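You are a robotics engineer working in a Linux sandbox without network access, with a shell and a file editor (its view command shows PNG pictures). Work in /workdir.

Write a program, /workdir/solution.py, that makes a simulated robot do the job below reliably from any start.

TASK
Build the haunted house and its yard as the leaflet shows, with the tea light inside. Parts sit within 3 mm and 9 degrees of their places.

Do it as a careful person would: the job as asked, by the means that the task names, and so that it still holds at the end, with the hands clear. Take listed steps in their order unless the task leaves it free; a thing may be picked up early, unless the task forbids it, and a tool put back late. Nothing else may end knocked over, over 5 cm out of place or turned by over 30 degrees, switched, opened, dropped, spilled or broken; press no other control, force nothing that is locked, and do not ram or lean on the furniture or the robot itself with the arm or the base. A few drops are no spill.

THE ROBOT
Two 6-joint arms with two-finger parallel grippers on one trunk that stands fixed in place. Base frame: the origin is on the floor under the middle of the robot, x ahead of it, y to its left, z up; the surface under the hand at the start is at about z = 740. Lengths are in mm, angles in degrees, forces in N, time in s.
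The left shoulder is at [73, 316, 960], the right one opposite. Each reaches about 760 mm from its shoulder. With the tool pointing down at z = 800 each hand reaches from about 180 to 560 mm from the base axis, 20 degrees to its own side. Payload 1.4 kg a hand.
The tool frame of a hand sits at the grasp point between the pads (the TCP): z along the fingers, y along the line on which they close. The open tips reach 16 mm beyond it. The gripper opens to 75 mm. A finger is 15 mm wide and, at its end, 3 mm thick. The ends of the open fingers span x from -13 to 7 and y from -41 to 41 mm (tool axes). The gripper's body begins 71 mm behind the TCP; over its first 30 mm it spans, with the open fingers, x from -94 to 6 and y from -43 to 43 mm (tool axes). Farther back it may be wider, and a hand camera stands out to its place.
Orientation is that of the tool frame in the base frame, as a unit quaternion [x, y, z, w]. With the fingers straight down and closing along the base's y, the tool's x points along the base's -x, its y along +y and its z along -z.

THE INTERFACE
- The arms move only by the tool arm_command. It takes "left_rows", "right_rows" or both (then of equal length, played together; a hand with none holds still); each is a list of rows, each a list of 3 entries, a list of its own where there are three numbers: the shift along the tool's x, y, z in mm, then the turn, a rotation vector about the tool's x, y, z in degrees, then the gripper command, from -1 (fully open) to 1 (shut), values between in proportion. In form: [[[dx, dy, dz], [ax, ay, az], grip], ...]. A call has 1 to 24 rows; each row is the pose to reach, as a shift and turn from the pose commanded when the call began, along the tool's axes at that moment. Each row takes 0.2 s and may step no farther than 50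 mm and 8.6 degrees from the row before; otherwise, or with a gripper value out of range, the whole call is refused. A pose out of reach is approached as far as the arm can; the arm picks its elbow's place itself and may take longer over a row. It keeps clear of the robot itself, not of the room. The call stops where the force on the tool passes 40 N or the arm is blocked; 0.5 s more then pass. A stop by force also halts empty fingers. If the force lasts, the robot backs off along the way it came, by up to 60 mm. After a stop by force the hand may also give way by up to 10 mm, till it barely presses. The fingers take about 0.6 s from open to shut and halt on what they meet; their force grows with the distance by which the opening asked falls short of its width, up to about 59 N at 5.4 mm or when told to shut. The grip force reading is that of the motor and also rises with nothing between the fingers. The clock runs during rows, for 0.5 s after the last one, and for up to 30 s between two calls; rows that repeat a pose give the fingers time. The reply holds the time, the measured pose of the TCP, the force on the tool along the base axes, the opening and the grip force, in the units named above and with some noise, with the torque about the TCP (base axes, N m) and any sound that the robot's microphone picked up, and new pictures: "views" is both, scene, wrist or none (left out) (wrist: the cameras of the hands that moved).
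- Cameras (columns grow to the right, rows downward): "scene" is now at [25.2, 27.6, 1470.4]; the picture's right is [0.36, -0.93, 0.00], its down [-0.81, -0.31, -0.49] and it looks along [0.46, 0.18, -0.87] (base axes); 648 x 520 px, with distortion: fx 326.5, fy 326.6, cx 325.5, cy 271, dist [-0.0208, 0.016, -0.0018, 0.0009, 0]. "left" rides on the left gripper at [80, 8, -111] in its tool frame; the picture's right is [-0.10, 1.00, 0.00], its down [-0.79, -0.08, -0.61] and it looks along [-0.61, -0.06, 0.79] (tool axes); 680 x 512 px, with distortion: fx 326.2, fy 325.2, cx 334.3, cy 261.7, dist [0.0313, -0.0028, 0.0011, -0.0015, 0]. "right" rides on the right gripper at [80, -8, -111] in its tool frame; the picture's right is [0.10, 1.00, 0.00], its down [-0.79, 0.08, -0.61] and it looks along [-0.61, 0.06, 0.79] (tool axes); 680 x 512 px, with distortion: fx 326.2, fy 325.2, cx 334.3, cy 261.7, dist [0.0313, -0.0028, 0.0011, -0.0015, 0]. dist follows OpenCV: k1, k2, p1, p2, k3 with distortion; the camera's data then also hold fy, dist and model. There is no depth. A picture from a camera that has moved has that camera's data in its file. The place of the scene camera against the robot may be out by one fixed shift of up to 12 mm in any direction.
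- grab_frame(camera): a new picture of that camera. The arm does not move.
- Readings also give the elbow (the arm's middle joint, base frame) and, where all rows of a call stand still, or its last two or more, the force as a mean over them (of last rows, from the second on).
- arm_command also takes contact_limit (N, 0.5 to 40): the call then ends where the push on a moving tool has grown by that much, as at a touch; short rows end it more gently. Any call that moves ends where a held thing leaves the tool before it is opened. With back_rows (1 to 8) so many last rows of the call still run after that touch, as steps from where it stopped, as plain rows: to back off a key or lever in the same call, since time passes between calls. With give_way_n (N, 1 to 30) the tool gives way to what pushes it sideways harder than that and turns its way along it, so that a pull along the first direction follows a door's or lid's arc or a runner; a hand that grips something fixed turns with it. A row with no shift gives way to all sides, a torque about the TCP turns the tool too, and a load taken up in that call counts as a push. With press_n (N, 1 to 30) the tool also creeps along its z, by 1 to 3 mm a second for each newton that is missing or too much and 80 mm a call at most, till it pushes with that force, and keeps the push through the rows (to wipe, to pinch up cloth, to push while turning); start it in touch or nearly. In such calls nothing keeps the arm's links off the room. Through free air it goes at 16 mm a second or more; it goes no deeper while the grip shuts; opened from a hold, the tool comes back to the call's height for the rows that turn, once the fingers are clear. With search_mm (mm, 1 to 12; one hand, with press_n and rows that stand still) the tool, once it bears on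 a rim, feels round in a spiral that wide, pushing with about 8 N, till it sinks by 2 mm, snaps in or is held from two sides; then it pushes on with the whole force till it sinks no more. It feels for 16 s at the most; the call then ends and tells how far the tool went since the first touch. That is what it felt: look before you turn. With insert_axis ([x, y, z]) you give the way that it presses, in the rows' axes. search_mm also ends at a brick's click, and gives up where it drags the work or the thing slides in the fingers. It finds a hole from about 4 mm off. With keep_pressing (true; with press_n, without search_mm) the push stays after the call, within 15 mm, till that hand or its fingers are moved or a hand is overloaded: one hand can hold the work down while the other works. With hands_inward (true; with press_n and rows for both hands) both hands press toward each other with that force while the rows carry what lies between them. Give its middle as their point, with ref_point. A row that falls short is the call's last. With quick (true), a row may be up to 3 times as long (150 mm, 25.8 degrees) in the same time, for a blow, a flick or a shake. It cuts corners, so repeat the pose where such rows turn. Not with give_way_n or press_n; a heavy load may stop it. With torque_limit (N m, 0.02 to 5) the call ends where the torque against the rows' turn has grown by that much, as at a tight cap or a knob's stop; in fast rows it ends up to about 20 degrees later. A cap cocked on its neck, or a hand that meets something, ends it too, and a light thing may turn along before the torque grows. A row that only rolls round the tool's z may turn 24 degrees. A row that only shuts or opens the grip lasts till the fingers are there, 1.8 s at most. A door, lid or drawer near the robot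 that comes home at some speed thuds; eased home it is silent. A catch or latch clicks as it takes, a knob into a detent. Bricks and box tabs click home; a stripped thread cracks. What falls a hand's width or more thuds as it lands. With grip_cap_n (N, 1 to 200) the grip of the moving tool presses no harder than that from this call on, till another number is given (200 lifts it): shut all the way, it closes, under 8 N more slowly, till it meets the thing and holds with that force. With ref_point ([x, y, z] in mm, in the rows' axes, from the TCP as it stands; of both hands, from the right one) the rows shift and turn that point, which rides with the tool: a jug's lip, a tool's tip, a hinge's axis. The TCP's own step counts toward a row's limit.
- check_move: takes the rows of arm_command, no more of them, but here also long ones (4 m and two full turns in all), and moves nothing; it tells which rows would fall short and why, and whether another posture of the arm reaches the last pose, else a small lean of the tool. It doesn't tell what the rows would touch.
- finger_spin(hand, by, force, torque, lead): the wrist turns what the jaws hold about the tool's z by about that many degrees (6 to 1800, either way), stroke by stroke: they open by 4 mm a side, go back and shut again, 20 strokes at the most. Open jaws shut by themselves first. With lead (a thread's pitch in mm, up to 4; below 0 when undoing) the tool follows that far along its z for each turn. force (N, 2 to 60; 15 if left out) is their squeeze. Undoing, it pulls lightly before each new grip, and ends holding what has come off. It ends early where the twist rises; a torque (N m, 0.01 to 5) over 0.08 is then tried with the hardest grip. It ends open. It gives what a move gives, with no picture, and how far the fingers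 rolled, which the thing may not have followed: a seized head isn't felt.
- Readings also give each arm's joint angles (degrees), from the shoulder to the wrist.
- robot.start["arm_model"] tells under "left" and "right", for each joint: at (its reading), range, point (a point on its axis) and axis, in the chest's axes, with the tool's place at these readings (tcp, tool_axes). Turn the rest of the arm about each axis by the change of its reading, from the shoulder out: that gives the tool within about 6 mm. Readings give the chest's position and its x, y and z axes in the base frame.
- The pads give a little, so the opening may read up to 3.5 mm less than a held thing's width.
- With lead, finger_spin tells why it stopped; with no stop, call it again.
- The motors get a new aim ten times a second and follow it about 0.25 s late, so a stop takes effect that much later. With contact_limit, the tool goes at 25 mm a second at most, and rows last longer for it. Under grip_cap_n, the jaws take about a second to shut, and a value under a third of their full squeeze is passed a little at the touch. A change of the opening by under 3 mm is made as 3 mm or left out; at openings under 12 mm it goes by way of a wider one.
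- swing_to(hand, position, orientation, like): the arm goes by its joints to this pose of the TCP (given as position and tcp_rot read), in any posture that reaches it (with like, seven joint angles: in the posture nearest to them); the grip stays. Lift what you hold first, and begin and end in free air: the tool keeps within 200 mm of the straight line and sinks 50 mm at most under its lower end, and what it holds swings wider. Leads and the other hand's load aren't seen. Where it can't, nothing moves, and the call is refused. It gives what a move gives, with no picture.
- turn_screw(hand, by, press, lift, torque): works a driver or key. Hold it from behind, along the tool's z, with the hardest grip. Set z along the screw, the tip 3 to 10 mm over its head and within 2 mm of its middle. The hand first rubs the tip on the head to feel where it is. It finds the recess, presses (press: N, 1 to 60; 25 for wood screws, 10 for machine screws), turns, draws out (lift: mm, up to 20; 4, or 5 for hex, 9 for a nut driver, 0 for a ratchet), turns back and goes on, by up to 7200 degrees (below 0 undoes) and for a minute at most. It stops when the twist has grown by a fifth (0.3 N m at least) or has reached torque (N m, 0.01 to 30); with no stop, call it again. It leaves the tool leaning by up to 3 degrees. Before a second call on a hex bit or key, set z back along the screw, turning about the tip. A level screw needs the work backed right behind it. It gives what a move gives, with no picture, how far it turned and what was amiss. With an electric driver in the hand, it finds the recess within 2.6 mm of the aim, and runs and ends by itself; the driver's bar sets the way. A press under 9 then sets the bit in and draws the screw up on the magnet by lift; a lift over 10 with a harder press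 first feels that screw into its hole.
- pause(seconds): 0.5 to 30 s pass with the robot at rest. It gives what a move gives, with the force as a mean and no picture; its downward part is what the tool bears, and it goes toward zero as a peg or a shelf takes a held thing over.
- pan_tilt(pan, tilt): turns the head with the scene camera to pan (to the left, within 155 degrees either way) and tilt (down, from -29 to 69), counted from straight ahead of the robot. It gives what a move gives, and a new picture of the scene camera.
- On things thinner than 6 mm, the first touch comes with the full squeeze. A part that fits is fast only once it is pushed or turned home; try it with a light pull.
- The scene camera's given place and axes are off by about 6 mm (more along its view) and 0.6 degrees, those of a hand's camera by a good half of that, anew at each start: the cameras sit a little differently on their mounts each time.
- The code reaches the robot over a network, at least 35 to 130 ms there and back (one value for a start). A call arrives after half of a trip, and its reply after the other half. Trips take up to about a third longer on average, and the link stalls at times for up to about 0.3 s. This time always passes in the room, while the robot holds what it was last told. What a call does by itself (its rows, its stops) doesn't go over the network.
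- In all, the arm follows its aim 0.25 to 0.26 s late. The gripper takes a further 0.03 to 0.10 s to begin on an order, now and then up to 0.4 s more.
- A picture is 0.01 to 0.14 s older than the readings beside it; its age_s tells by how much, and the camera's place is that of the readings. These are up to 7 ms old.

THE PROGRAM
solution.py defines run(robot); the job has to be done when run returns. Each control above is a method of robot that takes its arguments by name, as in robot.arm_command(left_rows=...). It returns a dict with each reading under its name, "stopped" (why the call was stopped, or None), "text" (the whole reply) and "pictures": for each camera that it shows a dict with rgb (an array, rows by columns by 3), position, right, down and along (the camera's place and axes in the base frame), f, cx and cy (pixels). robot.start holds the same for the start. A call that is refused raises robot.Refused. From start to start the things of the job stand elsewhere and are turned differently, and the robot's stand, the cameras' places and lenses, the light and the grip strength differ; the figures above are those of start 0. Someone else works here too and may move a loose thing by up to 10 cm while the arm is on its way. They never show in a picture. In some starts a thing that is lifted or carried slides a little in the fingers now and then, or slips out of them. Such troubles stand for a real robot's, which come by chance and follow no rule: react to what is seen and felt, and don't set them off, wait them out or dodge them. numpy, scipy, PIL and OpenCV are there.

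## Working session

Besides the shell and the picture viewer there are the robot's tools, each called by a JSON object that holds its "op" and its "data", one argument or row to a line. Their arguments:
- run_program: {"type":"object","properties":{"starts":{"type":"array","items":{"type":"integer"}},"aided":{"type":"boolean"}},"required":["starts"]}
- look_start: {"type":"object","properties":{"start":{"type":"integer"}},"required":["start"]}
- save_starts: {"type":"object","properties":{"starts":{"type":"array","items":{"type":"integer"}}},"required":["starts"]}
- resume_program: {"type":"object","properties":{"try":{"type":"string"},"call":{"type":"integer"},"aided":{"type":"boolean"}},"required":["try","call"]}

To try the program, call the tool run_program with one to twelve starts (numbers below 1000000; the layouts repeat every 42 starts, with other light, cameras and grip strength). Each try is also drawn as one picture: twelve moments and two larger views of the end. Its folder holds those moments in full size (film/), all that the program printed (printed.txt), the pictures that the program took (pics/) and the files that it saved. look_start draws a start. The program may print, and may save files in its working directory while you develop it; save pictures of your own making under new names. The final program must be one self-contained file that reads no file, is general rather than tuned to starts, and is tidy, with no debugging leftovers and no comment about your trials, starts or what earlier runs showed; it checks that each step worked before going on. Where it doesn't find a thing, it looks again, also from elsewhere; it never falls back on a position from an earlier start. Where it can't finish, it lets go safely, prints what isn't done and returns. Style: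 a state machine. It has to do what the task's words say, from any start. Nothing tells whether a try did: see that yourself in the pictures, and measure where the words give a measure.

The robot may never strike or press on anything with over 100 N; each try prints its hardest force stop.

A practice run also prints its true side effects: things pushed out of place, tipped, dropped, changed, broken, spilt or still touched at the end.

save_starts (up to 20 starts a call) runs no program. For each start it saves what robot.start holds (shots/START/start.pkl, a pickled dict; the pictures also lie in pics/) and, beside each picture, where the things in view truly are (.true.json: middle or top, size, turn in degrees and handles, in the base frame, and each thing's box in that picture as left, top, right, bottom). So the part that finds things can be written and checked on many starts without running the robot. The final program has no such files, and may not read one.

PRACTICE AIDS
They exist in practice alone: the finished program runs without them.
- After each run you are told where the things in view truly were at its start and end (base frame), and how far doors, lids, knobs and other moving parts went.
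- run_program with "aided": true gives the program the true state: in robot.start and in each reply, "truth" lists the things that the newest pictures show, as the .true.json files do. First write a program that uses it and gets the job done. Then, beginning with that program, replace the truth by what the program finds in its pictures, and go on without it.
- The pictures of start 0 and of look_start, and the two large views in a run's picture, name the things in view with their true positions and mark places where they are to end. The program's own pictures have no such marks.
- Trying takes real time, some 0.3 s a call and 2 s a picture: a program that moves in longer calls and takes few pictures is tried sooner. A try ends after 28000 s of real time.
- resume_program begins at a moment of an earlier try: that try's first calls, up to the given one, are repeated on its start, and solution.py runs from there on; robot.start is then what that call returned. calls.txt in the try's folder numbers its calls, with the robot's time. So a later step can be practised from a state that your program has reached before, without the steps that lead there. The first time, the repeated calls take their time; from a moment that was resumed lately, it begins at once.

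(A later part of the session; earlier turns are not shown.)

{"op": "run_program", "data": {
  "starts": [798,799,800,802,804,805,807,808,809,810,811,812]
}}

```text
start 798: the program ran to its end; ended at 1013 s after 645 calls; force stops 0; side effects: none; picture: runs/052_start798/film.png
truly, at the start (base frame, mm): yard base middle [504.0, 149.0, 746.0], turned -89.0 degrees; side wall middle [386.0, 512.0, 783.0], turned -90.0 degrees; side wall middle [385.0, 376.0, 783.0], turned -90.0 degrees; window gable middle [545.0, 375.0, 805.0], turned -90.0 degrees; door gable middle [546.0, 511.0, 805.0], turned -90.0 degrees; chimney ridge middle [321.0, 499.0, 775.0], turned -90.0 degrees; bat cutout middle [320.0, 365.0, 765.0], turned -90.0 degrees; forked tree middle [461.0, 503.0, 800.0], turned -90.0 degrees; tall tree middle [460.0, 383.0, 805.0], turned -90.0 degrees; gravestone cutout middle [465.0, -10.0, 768.0], turned -90.0 degrees; gravestone cutout middle [465.0, -145.0, 768.0], turned -90.0 degrees; ghost cutout middle [465.0, -80.0, 777.0], turned -90.0 degrees; yard pumpkin middle [465.0, -213.0, 770.0], turned -90.0 degrees; picket fence middle [535.0, -55.0, 767.0], turned -90.0 degrees; picket fence middle [535.0, -175.0, 767.0], turned -90.0 degrees; roof board middle [310.0, -11.0, 763.0], turned 175.0 degrees
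truly, at the end (base frame, mm): yard base middle [387.0, 185.0, 746.0], turned -88.0 degrees; side wall middle [426.0, 263.0, 783.0], turned 2.0 degrees; side wall middle [429.0, 179.0, 783.0], turned 2.0 degrees; window gable middle [470.0, 223.0, 806.0], turned -88.0 degrees; door gable middle [386.0, 220.0, 806.0], turned -88.0 degrees; chimney ridge middle [418.0, 221.0, 875.0], turned 2.0 degrees; bat cutout middle [366.0, 219.0, 880.0], turned -88.0 degrees; forked tree middle [445.0, 113.0, 800.0], turned -88.0 degrees; tall tree middle [445.0, 113.0, 813.0], turned 3.0 degrees; gravestone cutout middle [371.0, 136.0, 768.0], turned -88.0 degrees; gravestone cutout middle [372.0, 92.0, 768.0], turned -88.0 degrees; ghost cutout middle [332.0, 267.0, 777.0], turned -88.0 degrees; yard pumpkin middle [330.0, 160.0, 770.0], turned -88.0 degrees; picket fence middle [288.0, 251.0, 768.0], turned -88.0 degrees; picket fence middle [294.0, 111.0, 768.0], turned -88.0 degrees; roof board middle [429.0, 181.0, 848.0], turned -88.0 degrees
The haunted house and its yard are built.

start 799: the program ran to its end; ended at 1047 s after 647 calls; force stops 0; side effects: none; picture: runs/052_start799/film.png
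truly, at the start (base frame, mm): yard base middle [390.0, 17.0, 746.0], turned -93.0 degrees; side wall middle [255.0, 363.0, 783.0], turned -91.0 degrees; side wall middle [253.0, 227.0, 783.0], turned -91.0 degrees; window gable middle [413.0, 225.0, 805.0], turned -91.0 degrees; door gable middle [415.0, 361.0, 805.0], turned -91.0 degrees; chimney ridge middle [189.0, 351.0, 775.0], turned -91.0 degrees; bat cutout middle [187.0, 216.0, 765.0], turned -91.0 degrees; forked tree middle [329.0, 354.0, 800.0], turned -91.0 degrees; tall tree middle [328.0, 234.0, 805.0], turned -91.0 degrees; gravestone cutout middle [340.0, -157.0, 768.0], turned -85.0 degrees; gravestone cutout middle [351.0, -292.0, 768.0], turned -85.0 degrees; ghost cutout middle [345.0, -227.0, 777.0], turned -85.0 degrees; yard pumpkin middle [356.0, -359.0, 770.0], turned -85.0 degrees; picket fence middle [413.0, -196.0, 767.0], turned -85.0 degrees; picket fence middle [423.0, -316.0, 767.0], turned -85.0 degrees; roof board middle [263.0, -168.0, 763.0], turned -162.0 degrees
truly, at the end (base frame, mm): yard base middle [390.0, 17.0, 746.0], turned -93.0 degrees; side wall middle [436.0, 92.0, 783.0], turned -3.0 degrees; side wall middle [432.0, 8.0, 783.0], turned -3.0 degrees; window gable middle [475.0, 48.0, 806.0], turned -93.0 degrees; door gable middle [391.0, 52.0, 806.0], turned -93.0 degrees; chimney ridge middle [424.0, 50.0, 875.0], turned -3.0 degrees; bat cutout middle [371.0, 53.0, 880.0], turned -93.0 degrees; forked tree middle [441.0, -60.0, 800.0], turned -93.0 degrees; tall tree middle [441.0, -60.0, 813.0], turned -3.0 degrees; gravestone cutout middle [369.0, -30.0, 768.0], turned -93.0 degrees; gravestone cutout middle [367.0, -74.0, 768.0], turned -93.0 degrees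; ghost cutout middle [342.0, 104.0, 777.0], turned -93.0 degrees; yard pumpkin middle [331.0, -3.0, 770.0], turned -93.0 degrees; picket fence middle [297.0, 91.0, 768.0], turned -93.0 degrees; picket fence middle [290.0, -49.0, 768.0], turned -93.0 degrees; roof board middle [431.0, 9.0, 848.0], turned -93.0 degrees
plan: no way to move the tea light
plan: no way to move the tea light
The haunted house and its yard are built.

start 800: the program ran to its end; ended at 918 s after 607 calls; force stops 0; side effects: none; picture: runs/052_start800/film.png
truly, at the start (base frame, mm): yard base middle [486.0, 149.0, 746.0], turned -90.0 degrees; side wall middle [375.0, 499.0, 783.0], turned -91.0 degrees; side wall middle [373.0, 363.0, 783.0], turned -91.0 degrees; window gable middle [533.0, 361.0, 805.0], turned -91.0 degrees; door gable middle [535.0, 497.0, 805.0], turned -91.0 degrees; chimney ridge middle [310.0, 487.0, 775.0], turned -91.0 degrees; bat cutout middle [308.0, 352.0, 765.0], turned -91.0 degrees; forked tree middle [450.0, 490.0, 800.0], turned -91.0 degrees; tall tree middle [448.0, 370.0, 805.0], turned -91.0 degrees; gravestone cutout middle [439.0, -18.0, 768.0], turned -87.0 degrees; gravestone cutout middle [446.0, -153.0, 768.0], turned -87.0 degrees; ghost cutout middle [443.0, -88.0, 777.0], turned -87.0 degrees; yard pumpkin middle [450.0, -221.0, 770.0], turned -87.0 degrees; picket fence middle [511.0, -59.0, 767.0], turned -87.0 degrees; picket fence middle [518.0, -179.0, 767.0], turned -87.0 degrees; roof board middle [341.0, -53.0, 763.0], turned -87.0 degrees
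truly, at the end (base frame, mm): yard base middle [390.0, 148.0, 746.0], turned -89.0 degrees; side wall middle [431.0, 226.0, 783.0], turned 1.0 degrees; side wall middle [432.0, 142.0, 783.0], turned 1.0 degrees; window gable middle [474.0, 184.0, 806.0], turned -89.0 degrees; door gable middle [390.0, 183.0, 806.0], turned -89.0 degrees; chimney ridge middle [422.0, 184.0, 875.0], turned 1.0 degrees; bat cutout middle [370.0, 183.0, 880.0], turned -89.0 degrees; forked tree middle [446.0, 75.0, 800.0], turned -89.0 degrees; tall tree middle [446.0, 75.0, 813.0], turned 1.0 degrees; gravestone cutout middle [373.0, 100.0, 768.0], turned -89.0 degrees; gravestone cutout middle [374.0, 56.0, 768.0], turned -89.0 degrees; ghost cutout middle [337.0, 232.0, 777.0], turned -89.0 degrees; yard pumpkin middle [333.0, 125.0, 770.0], turned -89.0 degrees; picket fence middle [293.0, 217.0, 768.0], turned -89.0 degrees; picket fence middle [295.0, 77.0, 768.0], turned -89.0 degrees; roof board middle [432.0, 143.0, 848.0], turned -89.0 degrees
The haunted house and its yard are built.

start 802: the program ran to its end; ended at 949 s after 615 calls; force stops 0; side effects: none; picture: runs/052_start802/film.png
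truly, at the start (base frame, mm): yard base middle [425.0, 60.0, 746.0], turned -90.0 degrees; side wall middle [318.0, 399.0, 783.0], turned -88.0 degrees; side wall middle [321.0, 263.0, 783.0], turned -88.0 degrees; window gable middle [481.0, 268.0, 805.0], turned -88.0 degrees; door gable middle [478.0, 404.0, 805.0], turned -88.0 degrees; chimney ridge middle [253.0, 384.0, 775.0], turned -88.0 degrees; bat cutout middle [257.0, 249.0, 765.0], turned -88.0 degrees; forked tree middle [393.0, 393.0, 800.0], turned -88.0 degrees; tall tree middle [396.0, 273.0, 805.0], turned -88.0 degrees; gravestone cutout middle [395.0, -101.0, 768.0], turned -87.0 degrees; gravestone cutout middle [402.0, -236.0, 768.0], turned -87.0 degrees; ghost cutout middle [399.0, -171.0, 777.0], turned -87.0 degrees; yard pumpkin middle [406.0, -304.0, 770.0], turned -87.0 degrees; picket fence middle [467.0, -142.0, 767.0], turned -87.0 degrees; picket fence middle [474.0, -262.0, 767.0], turned -87.0 degrees; roof board middle [242.0, -114.0, 763.0], turned -56.0 degrees
truly, at the end (base frame, mm): yard base middle [423.0, 60.0, 746.0], turned -90.0 degrees; side wall middle [465.0, 137.0, 783.0], turned 0.0 degrees; side wall middle [465.0, 53.0, 783.0], turned 0.0 degrees; window gable middle [507.0, 95.0, 806.0], turned -90.0 degrees; door gable middle [423.0, 95.0, 806.0], turned -90.0 degrees; chimney ridge middle [456.0, 95.0, 875.0], turned 0.0 degrees; bat cutout middle [403.0, 95.0, 880.0], turned -90.0 degrees; forked tree middle [478.0, -14.0, 800.0], turned -90.0 degrees; tall tree middle [478.0, -14.0, 813.0], turned 0.0 degrees; gravestone cutout middle [405.0, 12.0, 768.0], turned -90.0 degrees; gravestone cutout middle [405.0, -32.0, 768.0], turned -90.0 degrees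; ghost cutout middle [371.0, 145.0, 777.0], turned -89.0 degrees; yard pumpkin middle [365.0, 38.0, 770.0], turned -90.0 degrees; picket fence middle [327.0, 130.0, 768.0], turned -90.0 degrees; picket fence middle [327.0, -10.0, 768.0], turned -90.0 degrees; roof board middle [466.0, 55.0, 848.0], turned -90.0 degrees
The haunted house and its yard are built.

start 804: the program ran to its end; ended at 963 s after 659 calls; force stops 0; side effects: none; picture: runs/052_start804/film.png
truly, at the start (base frame, mm): yard base middle [425.0, 60.0, 746.0], turned -90.0 degrees; side wall middle [319.0, 404.0, 783.0], turned -86.0 degrees; side wall middle [329.0, 269.0, 783.0], turned -86.0 degrees; window gable middle [488.0, 280.0, 805.0], turned -86.0 degrees; door gable middle [478.0, 416.0, 805.0], turned -86.0 degrees; chimney ridge middle [255.0, 386.0, 775.0], turned -86.0 degrees; bat cutout middle [265.0, 252.0, 765.0], turned -86.0 degrees; forked tree middle [394.0, 402.0, 800.0], turned -86.0 degrees; tall tree middle [403.0, 282.0, 805.0], turned -86.0 degrees; gravestone cutout middle [415.0, -110.0, 768.0], turned -90.0 degrees; gravestone cutout middle [415.0, -245.0, 768.0], turned -90.0 degrees; ghost cutout middle [415.0, -180.0, 777.0], turned -90.0 degrees; yard pumpkin middle [415.0, -313.0, 770.0], turned -90.0 degrees; picket fence middle [485.0, -155.0, 767.0], turned -90.0 degrees; picket fence middle [485.0, -275.0, 767.0], turned -90.0 degrees; roof board middle [353.0, -87.0, 763.0], turned -169.0 degrees
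truly, at the end (base frame, mm): yard base middle [422.0, 59.0, 746.0], turned -90.0 degrees; side wall middle [464.0, 136.0, 783.0], turned 0.0 degrees; side wall middle [464.0, 52.0, 783.0], turned 0.0 degrees; window gable middle [506.0, 94.0, 806.0], turned -90.0 degrees; door gable middle [422.0, 94.0, 806.0], turned -90.0 degrees; chimney ridge middle [454.0, 94.0, 875.0], turned 0.0 degrees; bat cutout middle [402.0, 94.0, 880.0], turned -90.0 degrees; forked tree middle [477.0, -15.0, 800.0], turned -90.0 degrees; tall tree middle [477.0, -15.0, 813.0], turned 0.0 degrees; gravestone cutout middle [404.0, 10.0, 768.0], turned -90.0 degrees; gravestone cutout middle [404.0, -34.0, 768.0], turned -90.0 degrees; ghost cutout middle [370.0, 143.0, 777.0], turned -90.0 degrees; yard pumpkin middle [364.0, 37.0, 770.0], turned -90.0 degrees; picket fence middle [326.0, 128.0, 768.0], turned -90.0 degrees; picket fence middle [326.0, -12.0, 768.0], turned -90.0 degrees; roof board middle [463.0, 53.0, 848.0], turned -90.0 degrees
The haunted house and its yard are built.

start 805: the program ran to its end; ended at 930 s after 610 calls; force stops 0; side effects: none; picture: runs/052_start805/film.png
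truly, at the start (base frame, mm): yard base middle [406.0, -34.0, 746.0], turned -88.0 degrees; side wall middle [333.0, 312.0, 783.0], turned -89.0 degrees; side wall middle [336.0, 176.0, 783.0], turned -89.0 degrees; window gable middle [496.0, 180.0, 805.0], turned -89.0 degrees; door gable middle [493.0, 316.0, 805.0], turned -89.0 degrees; chimney ridge middle [268.0, 297.0, 775.0], turned -89.0 degrees; bat cutout middle [271.0, 162.0, 765.0], turned -89.0 degrees; forked tree middle [408.0, 306.0, 800.0], turned -89.0 degrees; tall tree middle [411.0, 186.0, 805.0], turned -89.0 degrees; gravestone cutout middle [403.0, -204.0, 768.0], turned -88.0 degrees; gravestone cutout middle [409.0, -339.0, 768.0], turned -88.0 degrees; ghost cutout middle [406.0, -274.0, 777.0], turned -88.0 degrees; yard pumpkin middle [412.0, -407.0, 770.0], turned -88.0 degrees; picket fence middle [475.0, -246.0, 767.0], turned -88.0 degrees; picket fence middle [480.0, -366.0, 767.0], turned -88.0 degrees; roof board middle [294.0, -205.0, 763.0], turned -162.0 degrees
truly, at the end (base frame, mm): yard base middle [405.0, -34.0, 746.0], turned -88.0 degrees; side wall middle [444.0, 45.0, 783.0], turned 3.0 degrees; side wall middle [448.0, -39.0, 783.0], turned 3.0 degrees; window gable middle [488.0, 5.0, 806.0], turned -87.0 degrees; door gable middle [404.0, 1.0, 806.0], turned -87.0 degrees; chimney ridge middle [437.0, 3.0, 875.0], turned 3.0 degrees; bat cutout middle [384.0, 0.0, 880.0], turned -87.0 degrees; forked tree middle [464.0, -106.0, 800.0], turned -88.0 degrees; tall tree middle [464.0, -106.0, 813.0], turned 3.0 degrees; gravestone cutout middle [390.0, -83.0, 768.0], turned -88.0 degrees; gravestone cutout middle [391.0, -127.0, 768.0], turned -88.0 degrees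; ghost cutout middle [350.0, 49.0, 777.0], turned -88.0 degrees; yard pumpkin middle [348.0, -58.0, 770.0], turned -88.0 degrees; picket fence middle [306.0, 32.0, 768.0], turned -88.0 degrees; picket fence middle [312.0, -108.0, 768.0], turned -87.0 degrees; roof board middle [448.0, -37.0, 848.0], turned -87.0 degrees
The haunted house and its yard are built.

start 807: the program ran to its end; ended at 1044 s after 673 calls; force stops 0; side effects: none; picture: runs/052_start807/film.png
truly, at the start (base frame, mm): yard base middle [478.0, 8.0, 746.0], turned -89.0 degrees; side wall middle [377.0, 357.0, 783.0], turned -90.0 degrees; side wall middle [376.0, 221.0, 783.0], turned -90.0 degrees; window gable middle [536.0, 221.0, 805.0], turned -90.0 degrees; door gable middle [537.0, 357.0, 805.0], turned -90.0 degrees; chimney ridge middle [311.0, 344.0, 775.0], turned -90.0 degrees; bat cutout middle [311.0, 209.0, 765.0], turned -90.0 degrees; forked tree middle [451.0, 349.0, 800.0], turned -90.0 degrees; tall tree middle [451.0, 229.0, 805.0], turned -90.0 degrees; gravestone cutout middle [464.0, -161.0, 768.0], turned -93.0 degrees; gravestone cutout middle [456.0, -296.0, 768.0], turned -93.0 degrees; ghost cutout middle [460.0, -231.0, 777.0], turned -93.0 degrees; yard pumpkin middle [453.0, -364.0, 770.0], turned -93.0 degrees; picket fence middle [531.0, -210.0, 767.0], turned -93.0 degrees; picket fence middle [524.0, -330.0, 767.0], turned -93.0 degrees; roof board middle [316.0, -156.0, 763.0], turned 164.0 degrees
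truly, at the end (base frame, mm): yard base middle [472.0, 7.0, 746.0], turned -89.0 degrees; side wall middle [512.0, 85.0, 783.0], turned 1.0 degrees; side wall middle [514.0, 1.0, 783.0], turned 1.0 degrees; window gable middle [555.0, 43.0, 806.0], turned -89.0 degrees; door gable middle [471.0, 42.0, 806.0], turned -89.0 degrees; chimney ridge middle [504.0, 42.0, 875.0], turned 1.0 degrees; bat cutout middle [451.0, 41.0, 880.0], turned -89.0 degrees; forked tree middle [528.0, -66.0, 800.0], turned -89.0 degrees; tall tree middle [528.0, -66.0, 813.0], turned 1.0 degrees; gravestone cutout middle [455.0, -42.0, 768.0], turned -89.0 degrees; gravestone cutout middle [456.0, -86.0, 768.0], turned -89.0 degrees; ghost cutout middle [418.0, 91.0, 777.0], turned -89.0 degrees; yard pumpkin middle [414.0, -17.0, 770.0], turned -89.0 degrees; picket fence middle [375.0, 75.0, 768.0], turned -89.0 degrees; picket fence middle [377.0, -65.0, 768.0], turned -89.0 degrees; roof board middle [514.0, 2.0, 848.0], turned -89.0 degrees
The haunted house and its yard are built.

start 808: the program ran to its end; ended at 890 s after 582 calls; force stops 0; side effects: none; picture: runs/052_start808/film.png
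truly, at the start (base frame, mm): yard base middle [525.0, 110.0, 746.0], turned -90.0 degrees; side wall middle [420.0, 458.0, 783.0], turned -88.0 degrees; side wall middle [426.0, 322.0, 783.0], turned -88.0 degrees; window gable middle [586.0, 329.0, 805.0], turned -88.0 degrees; door gable middle [580.0, 464.0, 805.0], turned -88.0 degrees; chimney ridge middle [356.0, 442.0, 775.0], turned -88.0 degrees; bat cutout middle [361.0, 308.0, 765.0], turned -88.0 degrees; forked tree middle [496.0, 453.0, 800.0], turned -88.0 degrees; tall tree middle [500.0, 333.0, 805.0], turned -88.0 degrees; gravestone cutout middle [521.0, -70.0, 768.0], turned -90.0 degrees; gravestone cutout middle [521.0, -205.0, 768.0], turned -90.0 degrees; ghost cutout middle [521.0, -140.0, 777.0], turned -90.0 degrees; yard pumpkin middle [521.0, -273.0, 770.0], turned -90.0 degrees; picket fence middle [591.0, -115.0, 767.0], turned -90.0 degrees; picket fence middle [591.0, -235.0, 767.0], turned -90.0 degrees; roof board middle [441.0, -66.0, 763.0], turned -105.0 degrees
truly, at the end (base frame, mm): yard base middle [394.0, 112.0, 746.0], turned -89.0 degrees; side wall middle [435.0, 190.0, 783.0], turned 1.0 degrees; side wall middle [436.0, 106.0, 783.0], turned 1.0 degrees; window gable middle [477.0, 149.0, 806.0], turned -89.0 degrees; door gable middle [393.0, 148.0, 806.0], turned -89.0 degrees; chimney ridge middle [426.0, 148.0, 875.0], turned 1.0 degrees; bat cutout middle [373.0, 147.0, 880.0], turned -92.0 degrees; forked tree middle [450.0, 39.0, 800.0], turned -89.0 degrees; tall tree middle [450.0, 40.0, 813.0], turned 1.0 degrees; gravestone cutout middle [376.0, 64.0, 768.0], turned -89.0 degrees; gravestone cutout middle [377.0, 20.0, 768.0], turned -89.0 degrees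; ghost cutout middle [340.0, 197.0, 777.0], turned -89.0 degrees; yard pumpkin middle [336.0, 90.0, 770.0], turned -89.0 degrees; picket fence middle [297.0, 181.0, 768.0], turned -89.0 degrees; picket fence middle [298.0, 41.0, 768.0], turned -89.0 degrees; roof board middle [436.0, 108.0, 848.0], turned -89.0 degrees
The haunted house and its yard are built.

start 809: the program ran to its end; ended at 434 s after 221 calls; force stops 0; side effects: none; picture: runs/052_start809/film.png
truly, at the start (base frame, mm): yard base middle [500.0, 45.0, 746.0], turned 10.0 degrees; side wall middle [430.0, 403.0, 783.0], turned -90.0 degrees; side wall middle [430.0, 267.0, 783.0], turned -90.0 degrees; window gable middle [590.0, 267.0, 805.0], turned -90.0 degrees; door gable middle [590.0, 403.0, 805.0], turned -90.0 degrees; chimney ridge middle [365.0, 390.0, 775.0], turned -90.0 degrees; bat cutout middle [365.0, 255.0, 765.0], turned -90.0 degrees; forked tree middle [505.0, 395.0, 800.0], turned -90.0 degrees; tall tree middle [505.0, 275.0, 805.0], turned -90.0 degrees; gravestone cutout middle [500.0, -127.0, 768.0], turned -90.0 degrees; gravestone cutout middle [499.0, -262.0, 768.0], turned -90.0 degrees; ghost cutout middle [499.0, -197.0, 777.0], turned -90.0 degrees; yard pumpkin middle [498.0, -330.0, 770.0], turned -90.0 degrees; picket fence middle [569.0, -172.0, 767.0], turned -90.0 degrees; picket fence middle [568.0, -292.0, 767.0], turned -90.0 degrees; roof board middle [396.0, -122.0, 763.0], turned 61.0 degrees
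truly, at the end (base frame, mm): yard base middle [500.0, 45.0, 746.0], turned 10.0 degrees; side wall middle [430.0, 403.0, 783.0], turned -90.0 degrees; side wall middle [430.0, 267.0, 783.0], turned -90.0 degrees; window gable middle [590.0, 267.0, 805.0], turned -90.0 degrees; door gable middle [590.0, 403.0, 805.0], turned -90.0 degrees; chimney ridge middle [365.0, 390.0, 775.0], turned -90.0 degrees; bat cutout middle [365.0, 255.0, 765.0], turned -90.0 degrees; forked tree middle [505.0, 395.0, 800.0], turned -90.0 degrees; tall tree middle [505.0, 275.0, 805.0], turned -90.0 degrees; gravestone cutout middle [500.0, -127.0, 768.0], turned -90.0 degrees; gravestone cutout middle [499.0, -262.0, 768.0], turned -90.0 degrees; ghost cutout middle [499.0, -197.0, 777.0], turned -90.0 degrees; yard pumpkin middle [498.0, -330.0, 770.0], turned -90.0 degrees; picket fence middle [569.0, -172.0, 767.0], turned -90.0 degrees; picket fence middle [568.0, -292.0, 767.0], turned -90.0 degrees; roof board middle [396.0, -122.0, 763.0], turned 61.0 degrees
calibrate: the base is not where it was
calibrate: the base is not where it was
calibrate: the base is not where it was
calibrate: the base is not where it was
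calibrate: the base is not where it was
calibrate: the base is not where it was
calibrate: the base is not where it was
calibrate: the base is not where it was
calibrate: the base is not where it was
calibrate: the base is not where it was
calibrate: the base is not where it was
calibrate: the base is not where it was
calibrate: the base is not where it was
Not done: tea light, left wall, right wall, window gable, door gable, ridge, left roof board, right roof board, bat, forked tree, tall tree, left gravestone, right gravestone, pumpkin, ghost, left fence, right fence

start 810: the program ran to its end; ended at 1063 s after 661 calls; force stops 0; side effects: none; picture: runs/052_start810/film.png
truly, at the start (base frame, mm): yard base middle [392.0, 64.0, 746.0], turned -95.0 degrees; side wall middle [380.0, 403.0, 783.0], turned -90.0 degrees; side wall middle [380.0, 267.0, 783.0], turned -90.0 degrees; window gable middle [540.0, 267.0, 805.0], turned -90.0 degrees; door gable middle [540.0, 403.0, 805.0], turned -90.0 degrees; chimney ridge middle [315.0, 390.0, 775.0], turned -90.0 degrees; bat cutout middle [315.0, 255.0, 765.0], turned -90.0 degrees; forked tree middle [455.0, 395.0, 800.0], turned -90.0 degrees; tall tree middle [455.0, 275.0, 805.0], turned -90.0 degrees; gravestone cutout middle [465.0, -110.0, 768.0], turned -90.0 degrees; gravestone cutout middle [465.0, -245.0, 768.0], turned -90.0 degrees; ghost cutout middle [465.0, -180.0, 777.0], turned -90.0 degrees; yard pumpkin middle [465.0, -313.0, 770.0], turned -90.0 degrees; picket fence middle [535.0, -155.0, 767.0], turned -90.0 degrees; picket fence middle [535.0, -275.0, 767.0], turned -90.0 degrees; roof board middle [311.0, -90.0, 763.0], turned -41.0 degrees
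truly, at the end (base frame, mm): yard base middle [392.0, 64.0, 746.0], turned -95.0 degrees; side wall middle [441.0, 137.0, 783.0], turned -5.0 degrees; side wall middle [433.0, 53.0, 783.0], turned -5.0 degrees; window gable middle [479.0, 91.0, 806.0], turned -95.0 degrees; door gable middle [395.0, 99.0, 806.0], turned -95.0 degrees; chimney ridge middle [428.0, 96.0, 875.0], turned -5.0 degrees; bat cutout middle [375.0, 101.0, 880.0], turned -96.0 degrees; forked tree middle [440.0, -15.0, 800.0], turned -95.0 degrees; tall tree middle [440.0, -15.0, 813.0], turned -5.0 degrees; gravestone cutout middle [370.0, 18.0, 768.0], turned -96.0 degrees; gravestone cutout middle [365.0, -26.0, 768.0], turned -95.0 degrees; ghost cutout middle [348.0, 154.0, 777.0], turned -95.0 degrees; yard pumpkin middle [332.0, 48.0, 770.0], turned -96.0 degrees; picket fence middle [303.0, 142.0, 768.0], turned -95.0 degrees; picket fence middle [290.0, 3.0, 768.0], turned -95.0 degrees; roof board middle [433.0, 55.0, 848.0], turned -95.0 degrees
examine: the left roof board is not where it was
The haunted house and its yard are built.

start 811: the program ran to its end; ended at 998 s after 650 calls; force stops 0; side effects: none; picture: runs/052_start811/film.png
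truly, at the start (base frame, mm): yard base middle [383.0, 63.0, 746.0], turned -87.0 degrees; side wall middle [314.0, 413.0, 783.0], turned -93.0 degrees; side wall middle [308.0, 278.0, 783.0], turned -93.0 degrees; window gable middle [468.0, 270.0, 805.0], turned -93.0 degrees; door gable middle [474.0, 406.0, 805.0], turned -93.0 degrees; chimney ridge middle [249.0, 403.0, 775.0], turned -93.0 degrees; bat cutout middle [242.0, 269.0, 765.0], turned -93.0 degrees; forked tree middle [389.0, 402.0, 800.0], turned -93.0 degrees; tall tree middle [383.0, 282.0, 805.0], turned -93.0 degrees; gravestone cutout middle [408.0, -109.0, 768.0], turned -91.0 degrees; gravestone cutout middle [405.0, -244.0, 768.0], turned -91.0 degrees; ghost cutout middle [406.0, -179.0, 777.0], turned -91.0 degrees; yard pumpkin middle [403.0, -312.0, 770.0], turned -91.0 degrees; picket fence middle [477.0, -156.0, 767.0], turned -91.0 degrees; picket fence middle [474.0, -276.0, 767.0], turned -91.0 degrees; roof board middle [307.0, -137.0, 763.0], turned -91.0 degrees
truly, at the end (base frame, mm): yard base middle [382.0, 63.0, 746.0], turned -87.0 degrees; side wall middle [420.0, 142.0, 783.0], turned 3.0 degrees; side wall middle [424.0, 58.0, 783.0], turned 3.0 degrees; window gable middle [464.0, 102.0, 806.0], turned -87.0 degrees; door gable middle [380.0, 98.0, 806.0], turned -87.0 degrees; chimney ridge middle [412.0, 99.0, 875.0], turned 3.0 degrees; bat cutout middle [360.0, 97.0, 880.0], turned -87.0 degrees; forked tree middle [440.0, -8.0, 800.0], turned -87.0 degrees; tall tree middle [440.0, -8.0, 813.0], turned 3.0 degrees; gravestone cutout middle [366.0, 14.0, 768.0], turned -87.0 degrees; gravestone cutout middle [368.0, -30.0, 768.0], turned -87.0 degrees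; ghost cutout middle [325.0, 145.0, 777.0], turned -87.0 degrees; yard pumpkin middle [325.0, 37.0, 770.0], turned -87.0 degrees; picket fence middle [282.0, 128.0, 768.0], turned -87.0 degrees; picket fence middle [289.0, -12.0, 768.0], turned -87.0 degrees; roof board middle [419.0, 140.0, 848.0], turned 93.0 degrees
The haunted house and its yard are built.

start 812: the program ran to its end; ended at 1073 s after 667 calls; force stops 0; side effects: none; picture: runs/052_start812/film.png
truly, at the start (base frame, mm): yard base middle [586.0, -40.0, 746.0], turned -89.0 degrees; side wall middle [485.0, 299.0, 783.0], turned -88.0 degrees; side wall middle [489.0, 163.0, 783.0], turned -88.0 degrees; window gable middle [649.0, 168.0, 805.0], turned -88.0 degrees; door gable middle [645.0, 304.0, 805.0], turned -88.0 degrees; chimney ridge middle [420.0, 284.0, 775.0], turned -88.0 degrees; bat cutout middle [424.0, 149.0, 765.0], turned -88.0 degrees; forked tree middle [560.0, 294.0, 800.0], turned -88.0 degrees; tall tree middle [564.0, 174.0, 805.0], turned -88.0 degrees; gravestone cutout middle [547.0, -211.0, 768.0], turned -91.0 degrees; gravestone cutout middle [545.0, -346.0, 768.0], turned -91.0 degrees; ghost cutout middle [546.0, -281.0, 777.0], turned -91.0 degrees; yard pumpkin middle [544.0, -414.0, 770.0], turned -91.0 degrees; picket fence middle [616.0, -257.0, 767.0], turned -91.0 degrees; picket fence middle [615.0, -377.0, 767.0], turned -91.0 degrees; roof board middle [405.0, -195.0, 763.0], turned 154.0 degrees
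truly, at the end (base frame, mm): yard base middle [468.0, -19.0, 746.0], turned -79.0 degrees; side wall middle [494.0, 65.0, 783.0], turned 11.0 degrees; side wall middle [511.0, -17.0, 783.0], turned 11.0 degrees; window gable middle [544.0, 32.0, 806.0], turned -79.0 degrees; door gable middle [461.0, 16.0, 806.0], turned -79.0 degrees; chimney ridge middle [493.0, 22.0, 875.0], turned 11.0 degrees; bat cutout middle [442.0, 12.0, 880.0], turned -76.0 degrees; forked tree middle [537.0, -80.0, 800.0], turned -79.0 degrees; tall tree middle [536.0, -80.0, 813.0], turned 12.0 degrees; gravestone cutout middle [460.0, -69.0, 768.0], turned -79.0 degrees; gravestone cutout middle [469.0, -112.0, 768.0], turned -79.0 degrees; ghost cutout middle [400.0, 54.0, 777.0], turned -78.0 degrees; yard pumpkin middle [416.0, -52.0, 770.0], turned -79.0 degrees; picket fence middle [360.0, 31.0, 768.0], turned -78.0 degrees; picket fence middle [388.0, -107.0, 768.0], turned -79.0 degrees; roof board middle [494.0, 64.0, 848.0], turned 101.0 degrees
The haunted house and its yard are built.
```

```bash
cd /workdir; ls runs/052_start809 runs/052_start809/film; ls runs/052_start809/pics | head -50; ls runs/052_start809/pics | wc -l; head -40 runs/052_start809/calls.txt | cut -c1-200; for d in runs/*; do n=${d##*start}; if [ $((n % 42)) -eq 11 ]; then echo $d; fi; done
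```

```text
runs/052_start809:
calls.txt
film
film.png
pics
printed.txt
solution.py

runs/052_start809/film:
00_0s.png
01_25s.png
02_58s.png
03_78s.png
04_101s.png
05_143s.png
06_176s.png
07_221s.png
08_274s.png
09_306s.png
10_400s.png
11_434s.png
000_left.json
000_left.png
000_right.json
000_right.png
000_scene.json
000_scene.png
003_scene.json
003_scene.png
004_scene.json
004_scene.png
007_left.json
007_left.png
009_left.json
009_left.png
012_left.json
012_left.png
014_left.json
014_left.png
017_left.json
017_left.png
020_left.json
020_left.png
022_left.json
022_left.png
026_scene.json
026_scene.png
029_left.json
029_left.png
031_left.json
031_left.png
034_left.json
034_left.png
036_left.json
036_left.png
039_left.json
039_left.png
041_left.json
041_left.png
044_left.json
044_left.png
047_scene.json
047_scene.png
050_left.json
050_left.png
052_left.json
052_left.png
055_left.json
055_left.png
057_left.json
057_left.png
216
1 2.4 s arm_command
2 4.8 s arm_command
3 4.8 s grab_frame
4 10.5 s pan_tilt
5 17.0 s arm_command
6 17.1 s grab_frame
7 21.4 s arm_command
8 21.5 s grab_frame
9 24.5 s arm_command
10 24.6 s grab_frame
11 27.0 s arm_command
12 27.1 s grab_frame
13 30.1 s arm_command
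14 30.1 s grab_frame
15 36.0 s arm_command
16 36.1 s grab_frame
17 39.3 s arm_command
18 39.3 s grab_frame
19 45.4 s arm_command
20 46.5 s arm_command
21 46.6 s grab_frame
22 52.2 s arm_command
23 52.2 s grab_frame
24 55.7 s arm_command
25 55.8 s grab_frame
26 58.4 s arm_command
27 58.4 s grab_frame
28 61.7 s arm_command
29 61.8 s grab_frame
30 64.0 s arm_command
31 64.1 s grab_frame
32 66.4 s arm_command
33 66.4 s grab_frame
34 72.3 s arm_command
35 72.4 s grab_frame
36 78.2 s arm_command
37 78.2 s grab_frame
38 83.9 s arm_command
39 83.9 s grab_frame
40 87.9 s arm_command
runs/022_start137
runs/026_start305
runs/030_start347
runs/036_start473
runs/037_start515
runs/042_start599
runs/047_start641
runs/049_start683
runs/052_start809
```

View /workdir/runs/052_start809/film.png

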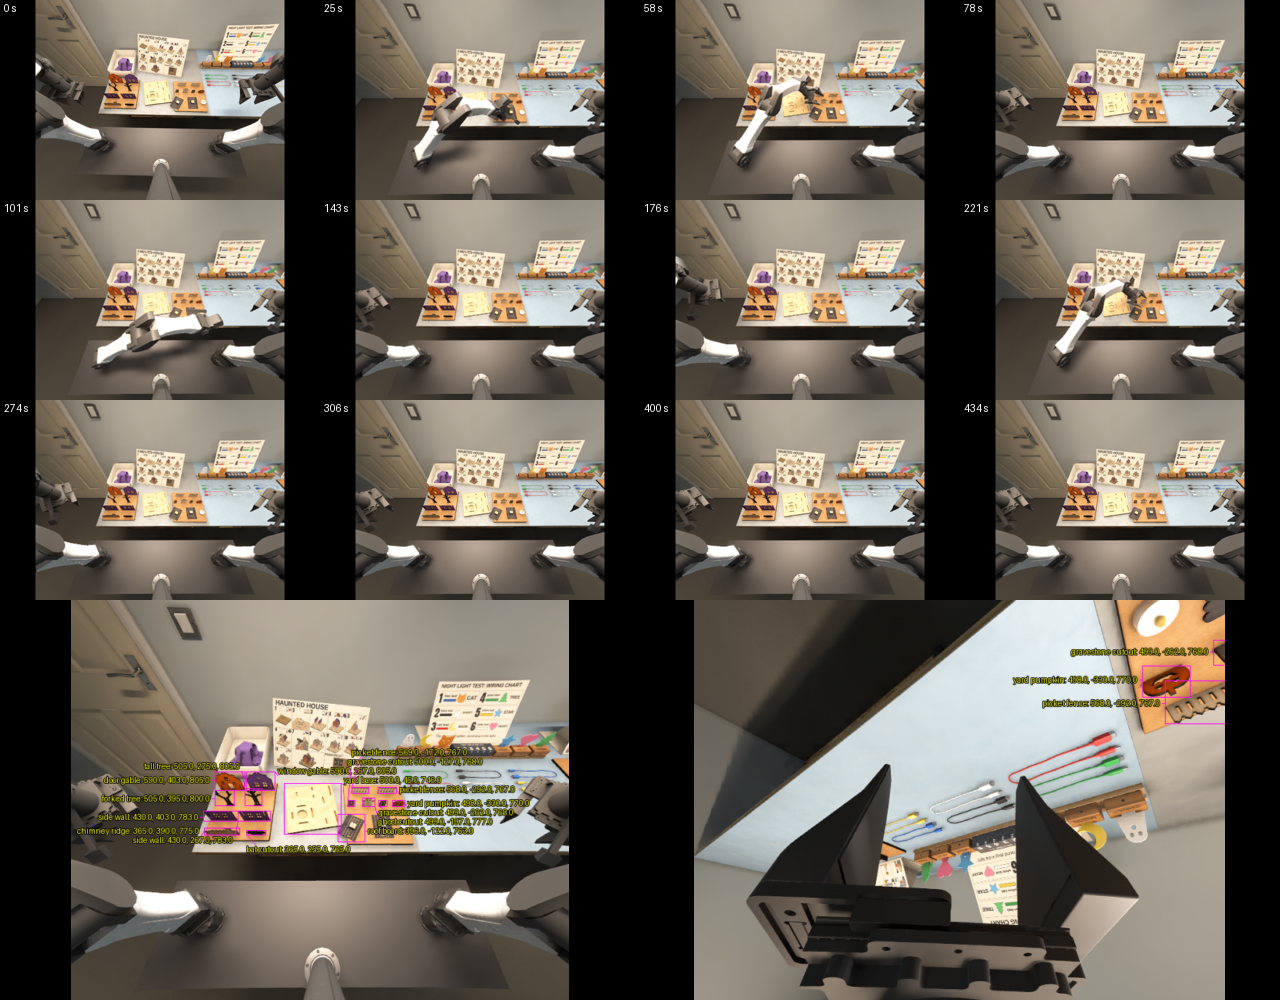

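```bash
cd /workdir; grep -n "^def \|^class \|    def " solution.py | sed -n 1,260p | cut -c1-150
```

```text
28:def turn(axis, degrees):
40:def shift(x=0.0, y=0.0, z=0.0):
46:def twist(v):
59:def untwist(T):
67:def apply(T, points):
72:def norm(v):
76:def unit(v):
80:def gap(A, B):
86:def heading(T):
90:def tilt_of(T):
94:def flat(x, y, z, yaw):
113:def links(hand, q):
129:def forward(hand, q):
133:def backward(hand, T):
152:def drawn_in(hand, T, distance):
157:def posture_of(hand, T):
162:def slack(q):
169:def hand_weight_torques(hand, q):
178:def camera_mount(hand):
189:class Prism:
198:    def __init__(self, outline, low, high, face="painted", holes=(), frame=None, step=2.0, burnt=True):
215:    def _rim(corners, step):
229:    def distance(self, points):
238:    def hides(self, points, eye, margin):
248:    def edges(self, eye):
279:def ray_in_box(points, eye, box):
287:def mirrored(half):
292:def arc(x, y, rx, ry, first, last, count):
296:def circle(x, y, r, count=24):
300:def oblong(x, y, width, depth):
304:def tab(half):
308:def slit(x, mouth, end):
314:def plate(outline, face="painted", holes=()):
319:def gable(half_tab, holes):
371:def kind_of(name):
375:def skin_of(kind):
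390:class Hull:
393:    def __init__(self, corners, spacing):
408:    def distance(self, points):
411:    def hides(self, points, eye, margin):
419:def block(x, y, z):
434:def hand_solids(hand, *openings):
441:def hand_skin(hand, *openings):
452:def arm_balls(frames):
464:class Spot:
473:def rack_slots(rack, places):
510:def poses_at(spot, name):
519:def half_foot(name):
538:class Grasp:
544:def face_grasps(pads):
549:def edge_grasps(kind, x, z, width):
558:def side_grasps(x, y, lowest, sides, tilts):
578:def hooking(joint, side):
587:def leaning(edge, lean, offset):
609:class Thing:
616:class ArmState:
623:class Belief:
624:    def __init__(self):
633:    def restart(self, key, spread):
641:    def loosen(self, name, spread, frame=np.eye(4)):
647:    def spread(self, name):
651:    def put(self, name, parent, pose, spread):
656:    def attach(self, name, parent, spread):
659:    def children(self, parent):
662:    def read(self, reply):
674:    def _follow(self, hand, moved):
685:    def joint_errors(self, hand, q, x, play):
692:    def stand(self, hand, x):
696:    def correction(self, hand, q, x=None, play=0.0):
701:    def tools(self, hand, postures):
705:    def postures(self, hand, tools):
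709:    def posture(self, hand, tool):
714:    def slack(self, hand, postures):
718:    def pose(self, name, x=None):
728:    def local(self, name, x=None):
731:    def mount(self, hand, x=None):
734:    def camera(self, picture, x=None):
740:    def predict(self, relation):
746:    def learn(self, relation, H, prior, found, posterior):
765:def box_distance(points, box):
770:class Room:
771:    def __init__(self, belief):
780:    def suppose(self, hand, tool):
787:    def with_poses(self, poses):
792:    def lying_on(self, board):
798:    def moved(self, board, pose):
804:    def emptied(self):
810:    def solids(self, skip=()):
814:    def distances(self, points, skip=()):
825:    def pinches(self, hand, name, pose):
831:    def skin(self, hand, openings=()):
836:    def balls(self, hand, tools):
839:    def clearance(self, hand, tools, openings=(), skip=(), alone=False, rough=False):
856:    def from_other_arm(self, hand, tools):
859:    def _from_other_arm(self, hand, points, balls):
870:    def hidden(self, points, eye, camera, skip=(), snug=()):
888:    def edges_seen(self, name, view, camera, lens):
897:    def route(self, hand, goal, rng, margin=14.0):
903:        def free(a, b):
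925:def way_length(hand, a, b):
932:def lazy_search(nodes, free, known, most=40):
959:class Lens:
960:    def __init__(self, data):
966:    def project(self, points):
976:    def shows(self, pixels, border=5):
980:class Picture(Lens):
981:    def __init__(self, camera, data):
991:    def sample(self, image, pixels):
995:    def edge_maps(self, blur):
1018:class Edges:
1026:    def __getitem__(self, keep):
1029:    def __len__(self):
1033:    def join(several):
1036:    def moved(self, T):
1040:    def in_picture(self, lens, T):
1049:def facing_edges(shape, eye):
1059:def finger_edges(opening):
1071:def edge_scores(picture, edges, poses, blur, most=160):
1086:def pixel_jacobian(picture, edges, T):
1092:def coarse_fit(picture, edges, T, prior, rng):
1109:class Fit:
1118:    def __bool__(self):
1122:def edge_offsets(picture, edges, pixels, normals, reach):
1138:def fine_fit(picture, edges, T, prior, start):
1158:class Eyes:
1159:    def __init__(self, robot, belief, rng):
1163:    def take(self, camera):
1166:    def match(self, picture, edges, relation, least_share, floor=None):
1178:    def accept(self, fit):
1183:    def fingers(self, picture):
1188:    def thing(self, picture, name, without=None, least_share=0.5):
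1201:    def find(self, picture, name, moves=None, frame=np.eye(4), without=None):
1219:    def find_standing(self, picture, name):
1233:    def likely_poses(self, picture, name, area, level, yaws, count, apart):
1255:    def choose(self, picture, name, poses, spread, least_share=0.5, trust=lambda pose: 1.0):
1272:    def viewpoints(self, hand, target, distances, count=5000, elevations=(12, 90)):
1284:    def best_views(self, hand, target, names, distances, elevations=(12, 90), facing=None, alone=False):
1302:    def gain(self, room, name, view, camera):
1322:class Trouble(Exception):
1326:class NoRoute(Trouble):
1330:def between(A, B, step=49.0, turn_step=8.4):
1337:def lead(move):
1342:def ramp(A, B, count):
1346:class Arms:
1347:    def __init__(self, robot, belief, rng):
1353:    def play(self, hand, aims, **options):
1372:    def anchor(self, hand):
1383:    def set_opening(self, hand, opening):
1387:    def jaws(self, hand, opening, **options):
1391:    def posture_for(self, hand, goal):
1399:    def travel(self, hand, posture, insist=False, step=45.0):
1419:    def park(self, hand, posture=PARKED):
1423:    def park_both(self):
1431:    def go(self, hand, goal, then=()):
1444:    def slide(self, hand, *goals, step=15.0):
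1454:    def settle(self, hand, goal, tolerance, frame=np.eye(4), tries=4):
1461:    def bearing(self, hand, goal, force, point, way=(0, 0, 0)):
1468:    def relax(self, hand):
1488:class NoWay(Trouble):
1492:def strain(margin, least, ample):
1497:def jaw_gap(grasp, taking):
1501:class Station:
1508:    def __init__(self, room, name, hand, spot, pose, taking):
1518:    def tools(self):
1531:    def reach_after(self, move):
1542:    def reach(self):
1545:    def costs(self, move=None):
1550:    def measure(self, index):
1559:    def manner(self, index, failed=()):
1565:class Hop:
1573:def best_hop(pairs, bar=NO_WAY, tried=()):
1575:    def totals(start, end, extra):
1594:class Ways:
1597:    def __init__(self, room, spots, name):
1603:    def stations(self, spot, pose, taking):
1606:    def to_goal(self, starts):
1611:    def stops(self):
1625:    def by_stop(self, tried=(), bar=NO_WAY, onward=True):
1639:    def best(self, tried=()):
1647:    def served(stations, bar=NO_WAY):
1651:    def estimate(self, moves):
1653:        def by_hand(stations):
1662:def footprint(name, pose):
1667:def apart(a, b):
1675:class Slide:
1682:class Planner:
1683:    def __init__(self, belief, spots):
1686:    def lying(self):
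1690:    def next_hop(self, name, tried, aside=False):
1697:    def end_for(self, hop, misfits):
1713:    def in_the_way(self, name):
1722:    def all_ways(self, room, todo):
1730:    def passing(self, board, goal):
1734:    def swept(self, slide):
1741:    def slides(self, board, origin, shifts, turns, front):
1758:    def handle(self, slide):
1772:    def best_slide(self, slides, ways, costs, todo):
1793:    def cost(self, ways):
1800:    def rack_slide(self, todo, front):
1813:    def base_slide(self, todo, front):
1835:class Search:
1855:class Missing(Trouble):
1858:    def __init__(self, name):
1863:class Finder:
1864:    def __init__(self, robot, belief, arms, eyes):
1874:    def search(self, picture, name, widely):
1876:        def trust(pose):
1896:    def overviews(self):
1907:    def survey(self, names):
1919:    def fence_in(self):
1932:    def view(self, hand, views):
1942:    def boards_in(self, picture, without=None):
1945:    def calibrate(self, hand, wanted=4):
1963:    def strayed(self, names):
1972:    def close_views(self, name, count, distances=(170, 250), elevations=(45, 90)):
1981:    def examine(self, name):
2004:    def offset(self, picture, name):
2019:    def sits(self, picture, name):
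2024:    def confirm(self, name, cameras=()):
2040:    def displaced(self, names):
2063:def rubbing(phase, force):
2068:class Hand:
2071:    def __init__(self, finder, side, name, grasp):
2076:    def holds(self):
2079:    def grips(self):
2082:    def check_grip(self):
2086:    def tool_for(self, pose):
2090:    def ways_out(self, tool, axis, lean):
2105:    def way_out(self, tool):
2116:    def carrier(self):
2120:    def sight(self):
2132:    def take_hold(self, lean):
2133:        def grip():
2160:    def attach(self):
2166:    def board_stays(self, board):
2170:    def draw_out(self, spot, depth):
2175:        def rise(height):
2194:    def get_clear(self, spot):
2201:    def set_down(self):
2209:    def let_go(self):
2213:    def withdraw(self):
2216:    def leave(self, spot, pose):
2226:    def drag(self, board, goal):
2245:class Fitting:
2248:    def __init__(self, hand, spot, pose, manner):
2256:    def seat(self):
2266:    def state(self):
2270:    def tool(self, relative):
2273:    def leaning(self, along, across, height, lean=90.0):
2277:    def leading(self, state):
2281:    def engaged(self):
2286:    def push(self, relative, press, sideways=(0, 0, 0), point=(0, 0, 0), way=(0, 0, 0)):
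2292:    def bear(self, across, press, pull, way):
2299:    def arrive(self):
2303:    def post_watcher(self):
2305:        def direction(tool):
2325:    def look(self):
2337:    def measure(self, from_elsewhere):
2350:    def glance(self):
2367:    def hover(self, relative, tolerance):
```

```bash
cd /workdir; ls runs/049_start683 | head; head -30 runs/049_start683/printed.txt | cut -c1-200; cat dev/mont.py; cat dev/stub.py
```

```text
calls.pkl
calls.txt
ck_0026.pkl
ck_0032.pkl
ck_0047.pkl
ck_0059.pkl
ck_0066.pkl
ck_0083.pkl
ck_0089.pkl
ck_0110.pkl
994 The haunted house and its yard are built.
import pickle, numpy as np, sys
from PIL import Image
def pics(run,tag=None):
    out=[]
    for r in pickle.load(open(f'/workdir/runs/{run}/log.pkl','rb')):
        if tag is None or r.get('tag')==tag:
            for c,p in (r.get('pictures') or {}).items(): out.append((c,p,r))
    return out
def grid(ims,cols,path='/workdir/tmp/g0.png',scale=1):
    h=max(i.shape[0] for i in ims); w=max(i.shape[1] for i in ims); rows=-(-len(ims)//cols)
    g=np.zeros((rows*h,cols*w,3),np.uint8)
    for k,i in enumerate(ims):
        if i.ndim==2: i=np.dstack([i]*3)
        g[k//cols*h:k//cols*h+i.shape[0],k%cols*w:k%cols*w+i.shape[1]]=i
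    im=Image.fromarray(g)
    if scale!=1: im=im.resize((int(im.width*scale),int(im.height*scale)),Image.LANCZOS)
    im.save(path)
import sys; sys.path.insert(0,'/workdir/dev')
from harness import *
def run(robot):
    drive(robot, None, 2400)
```

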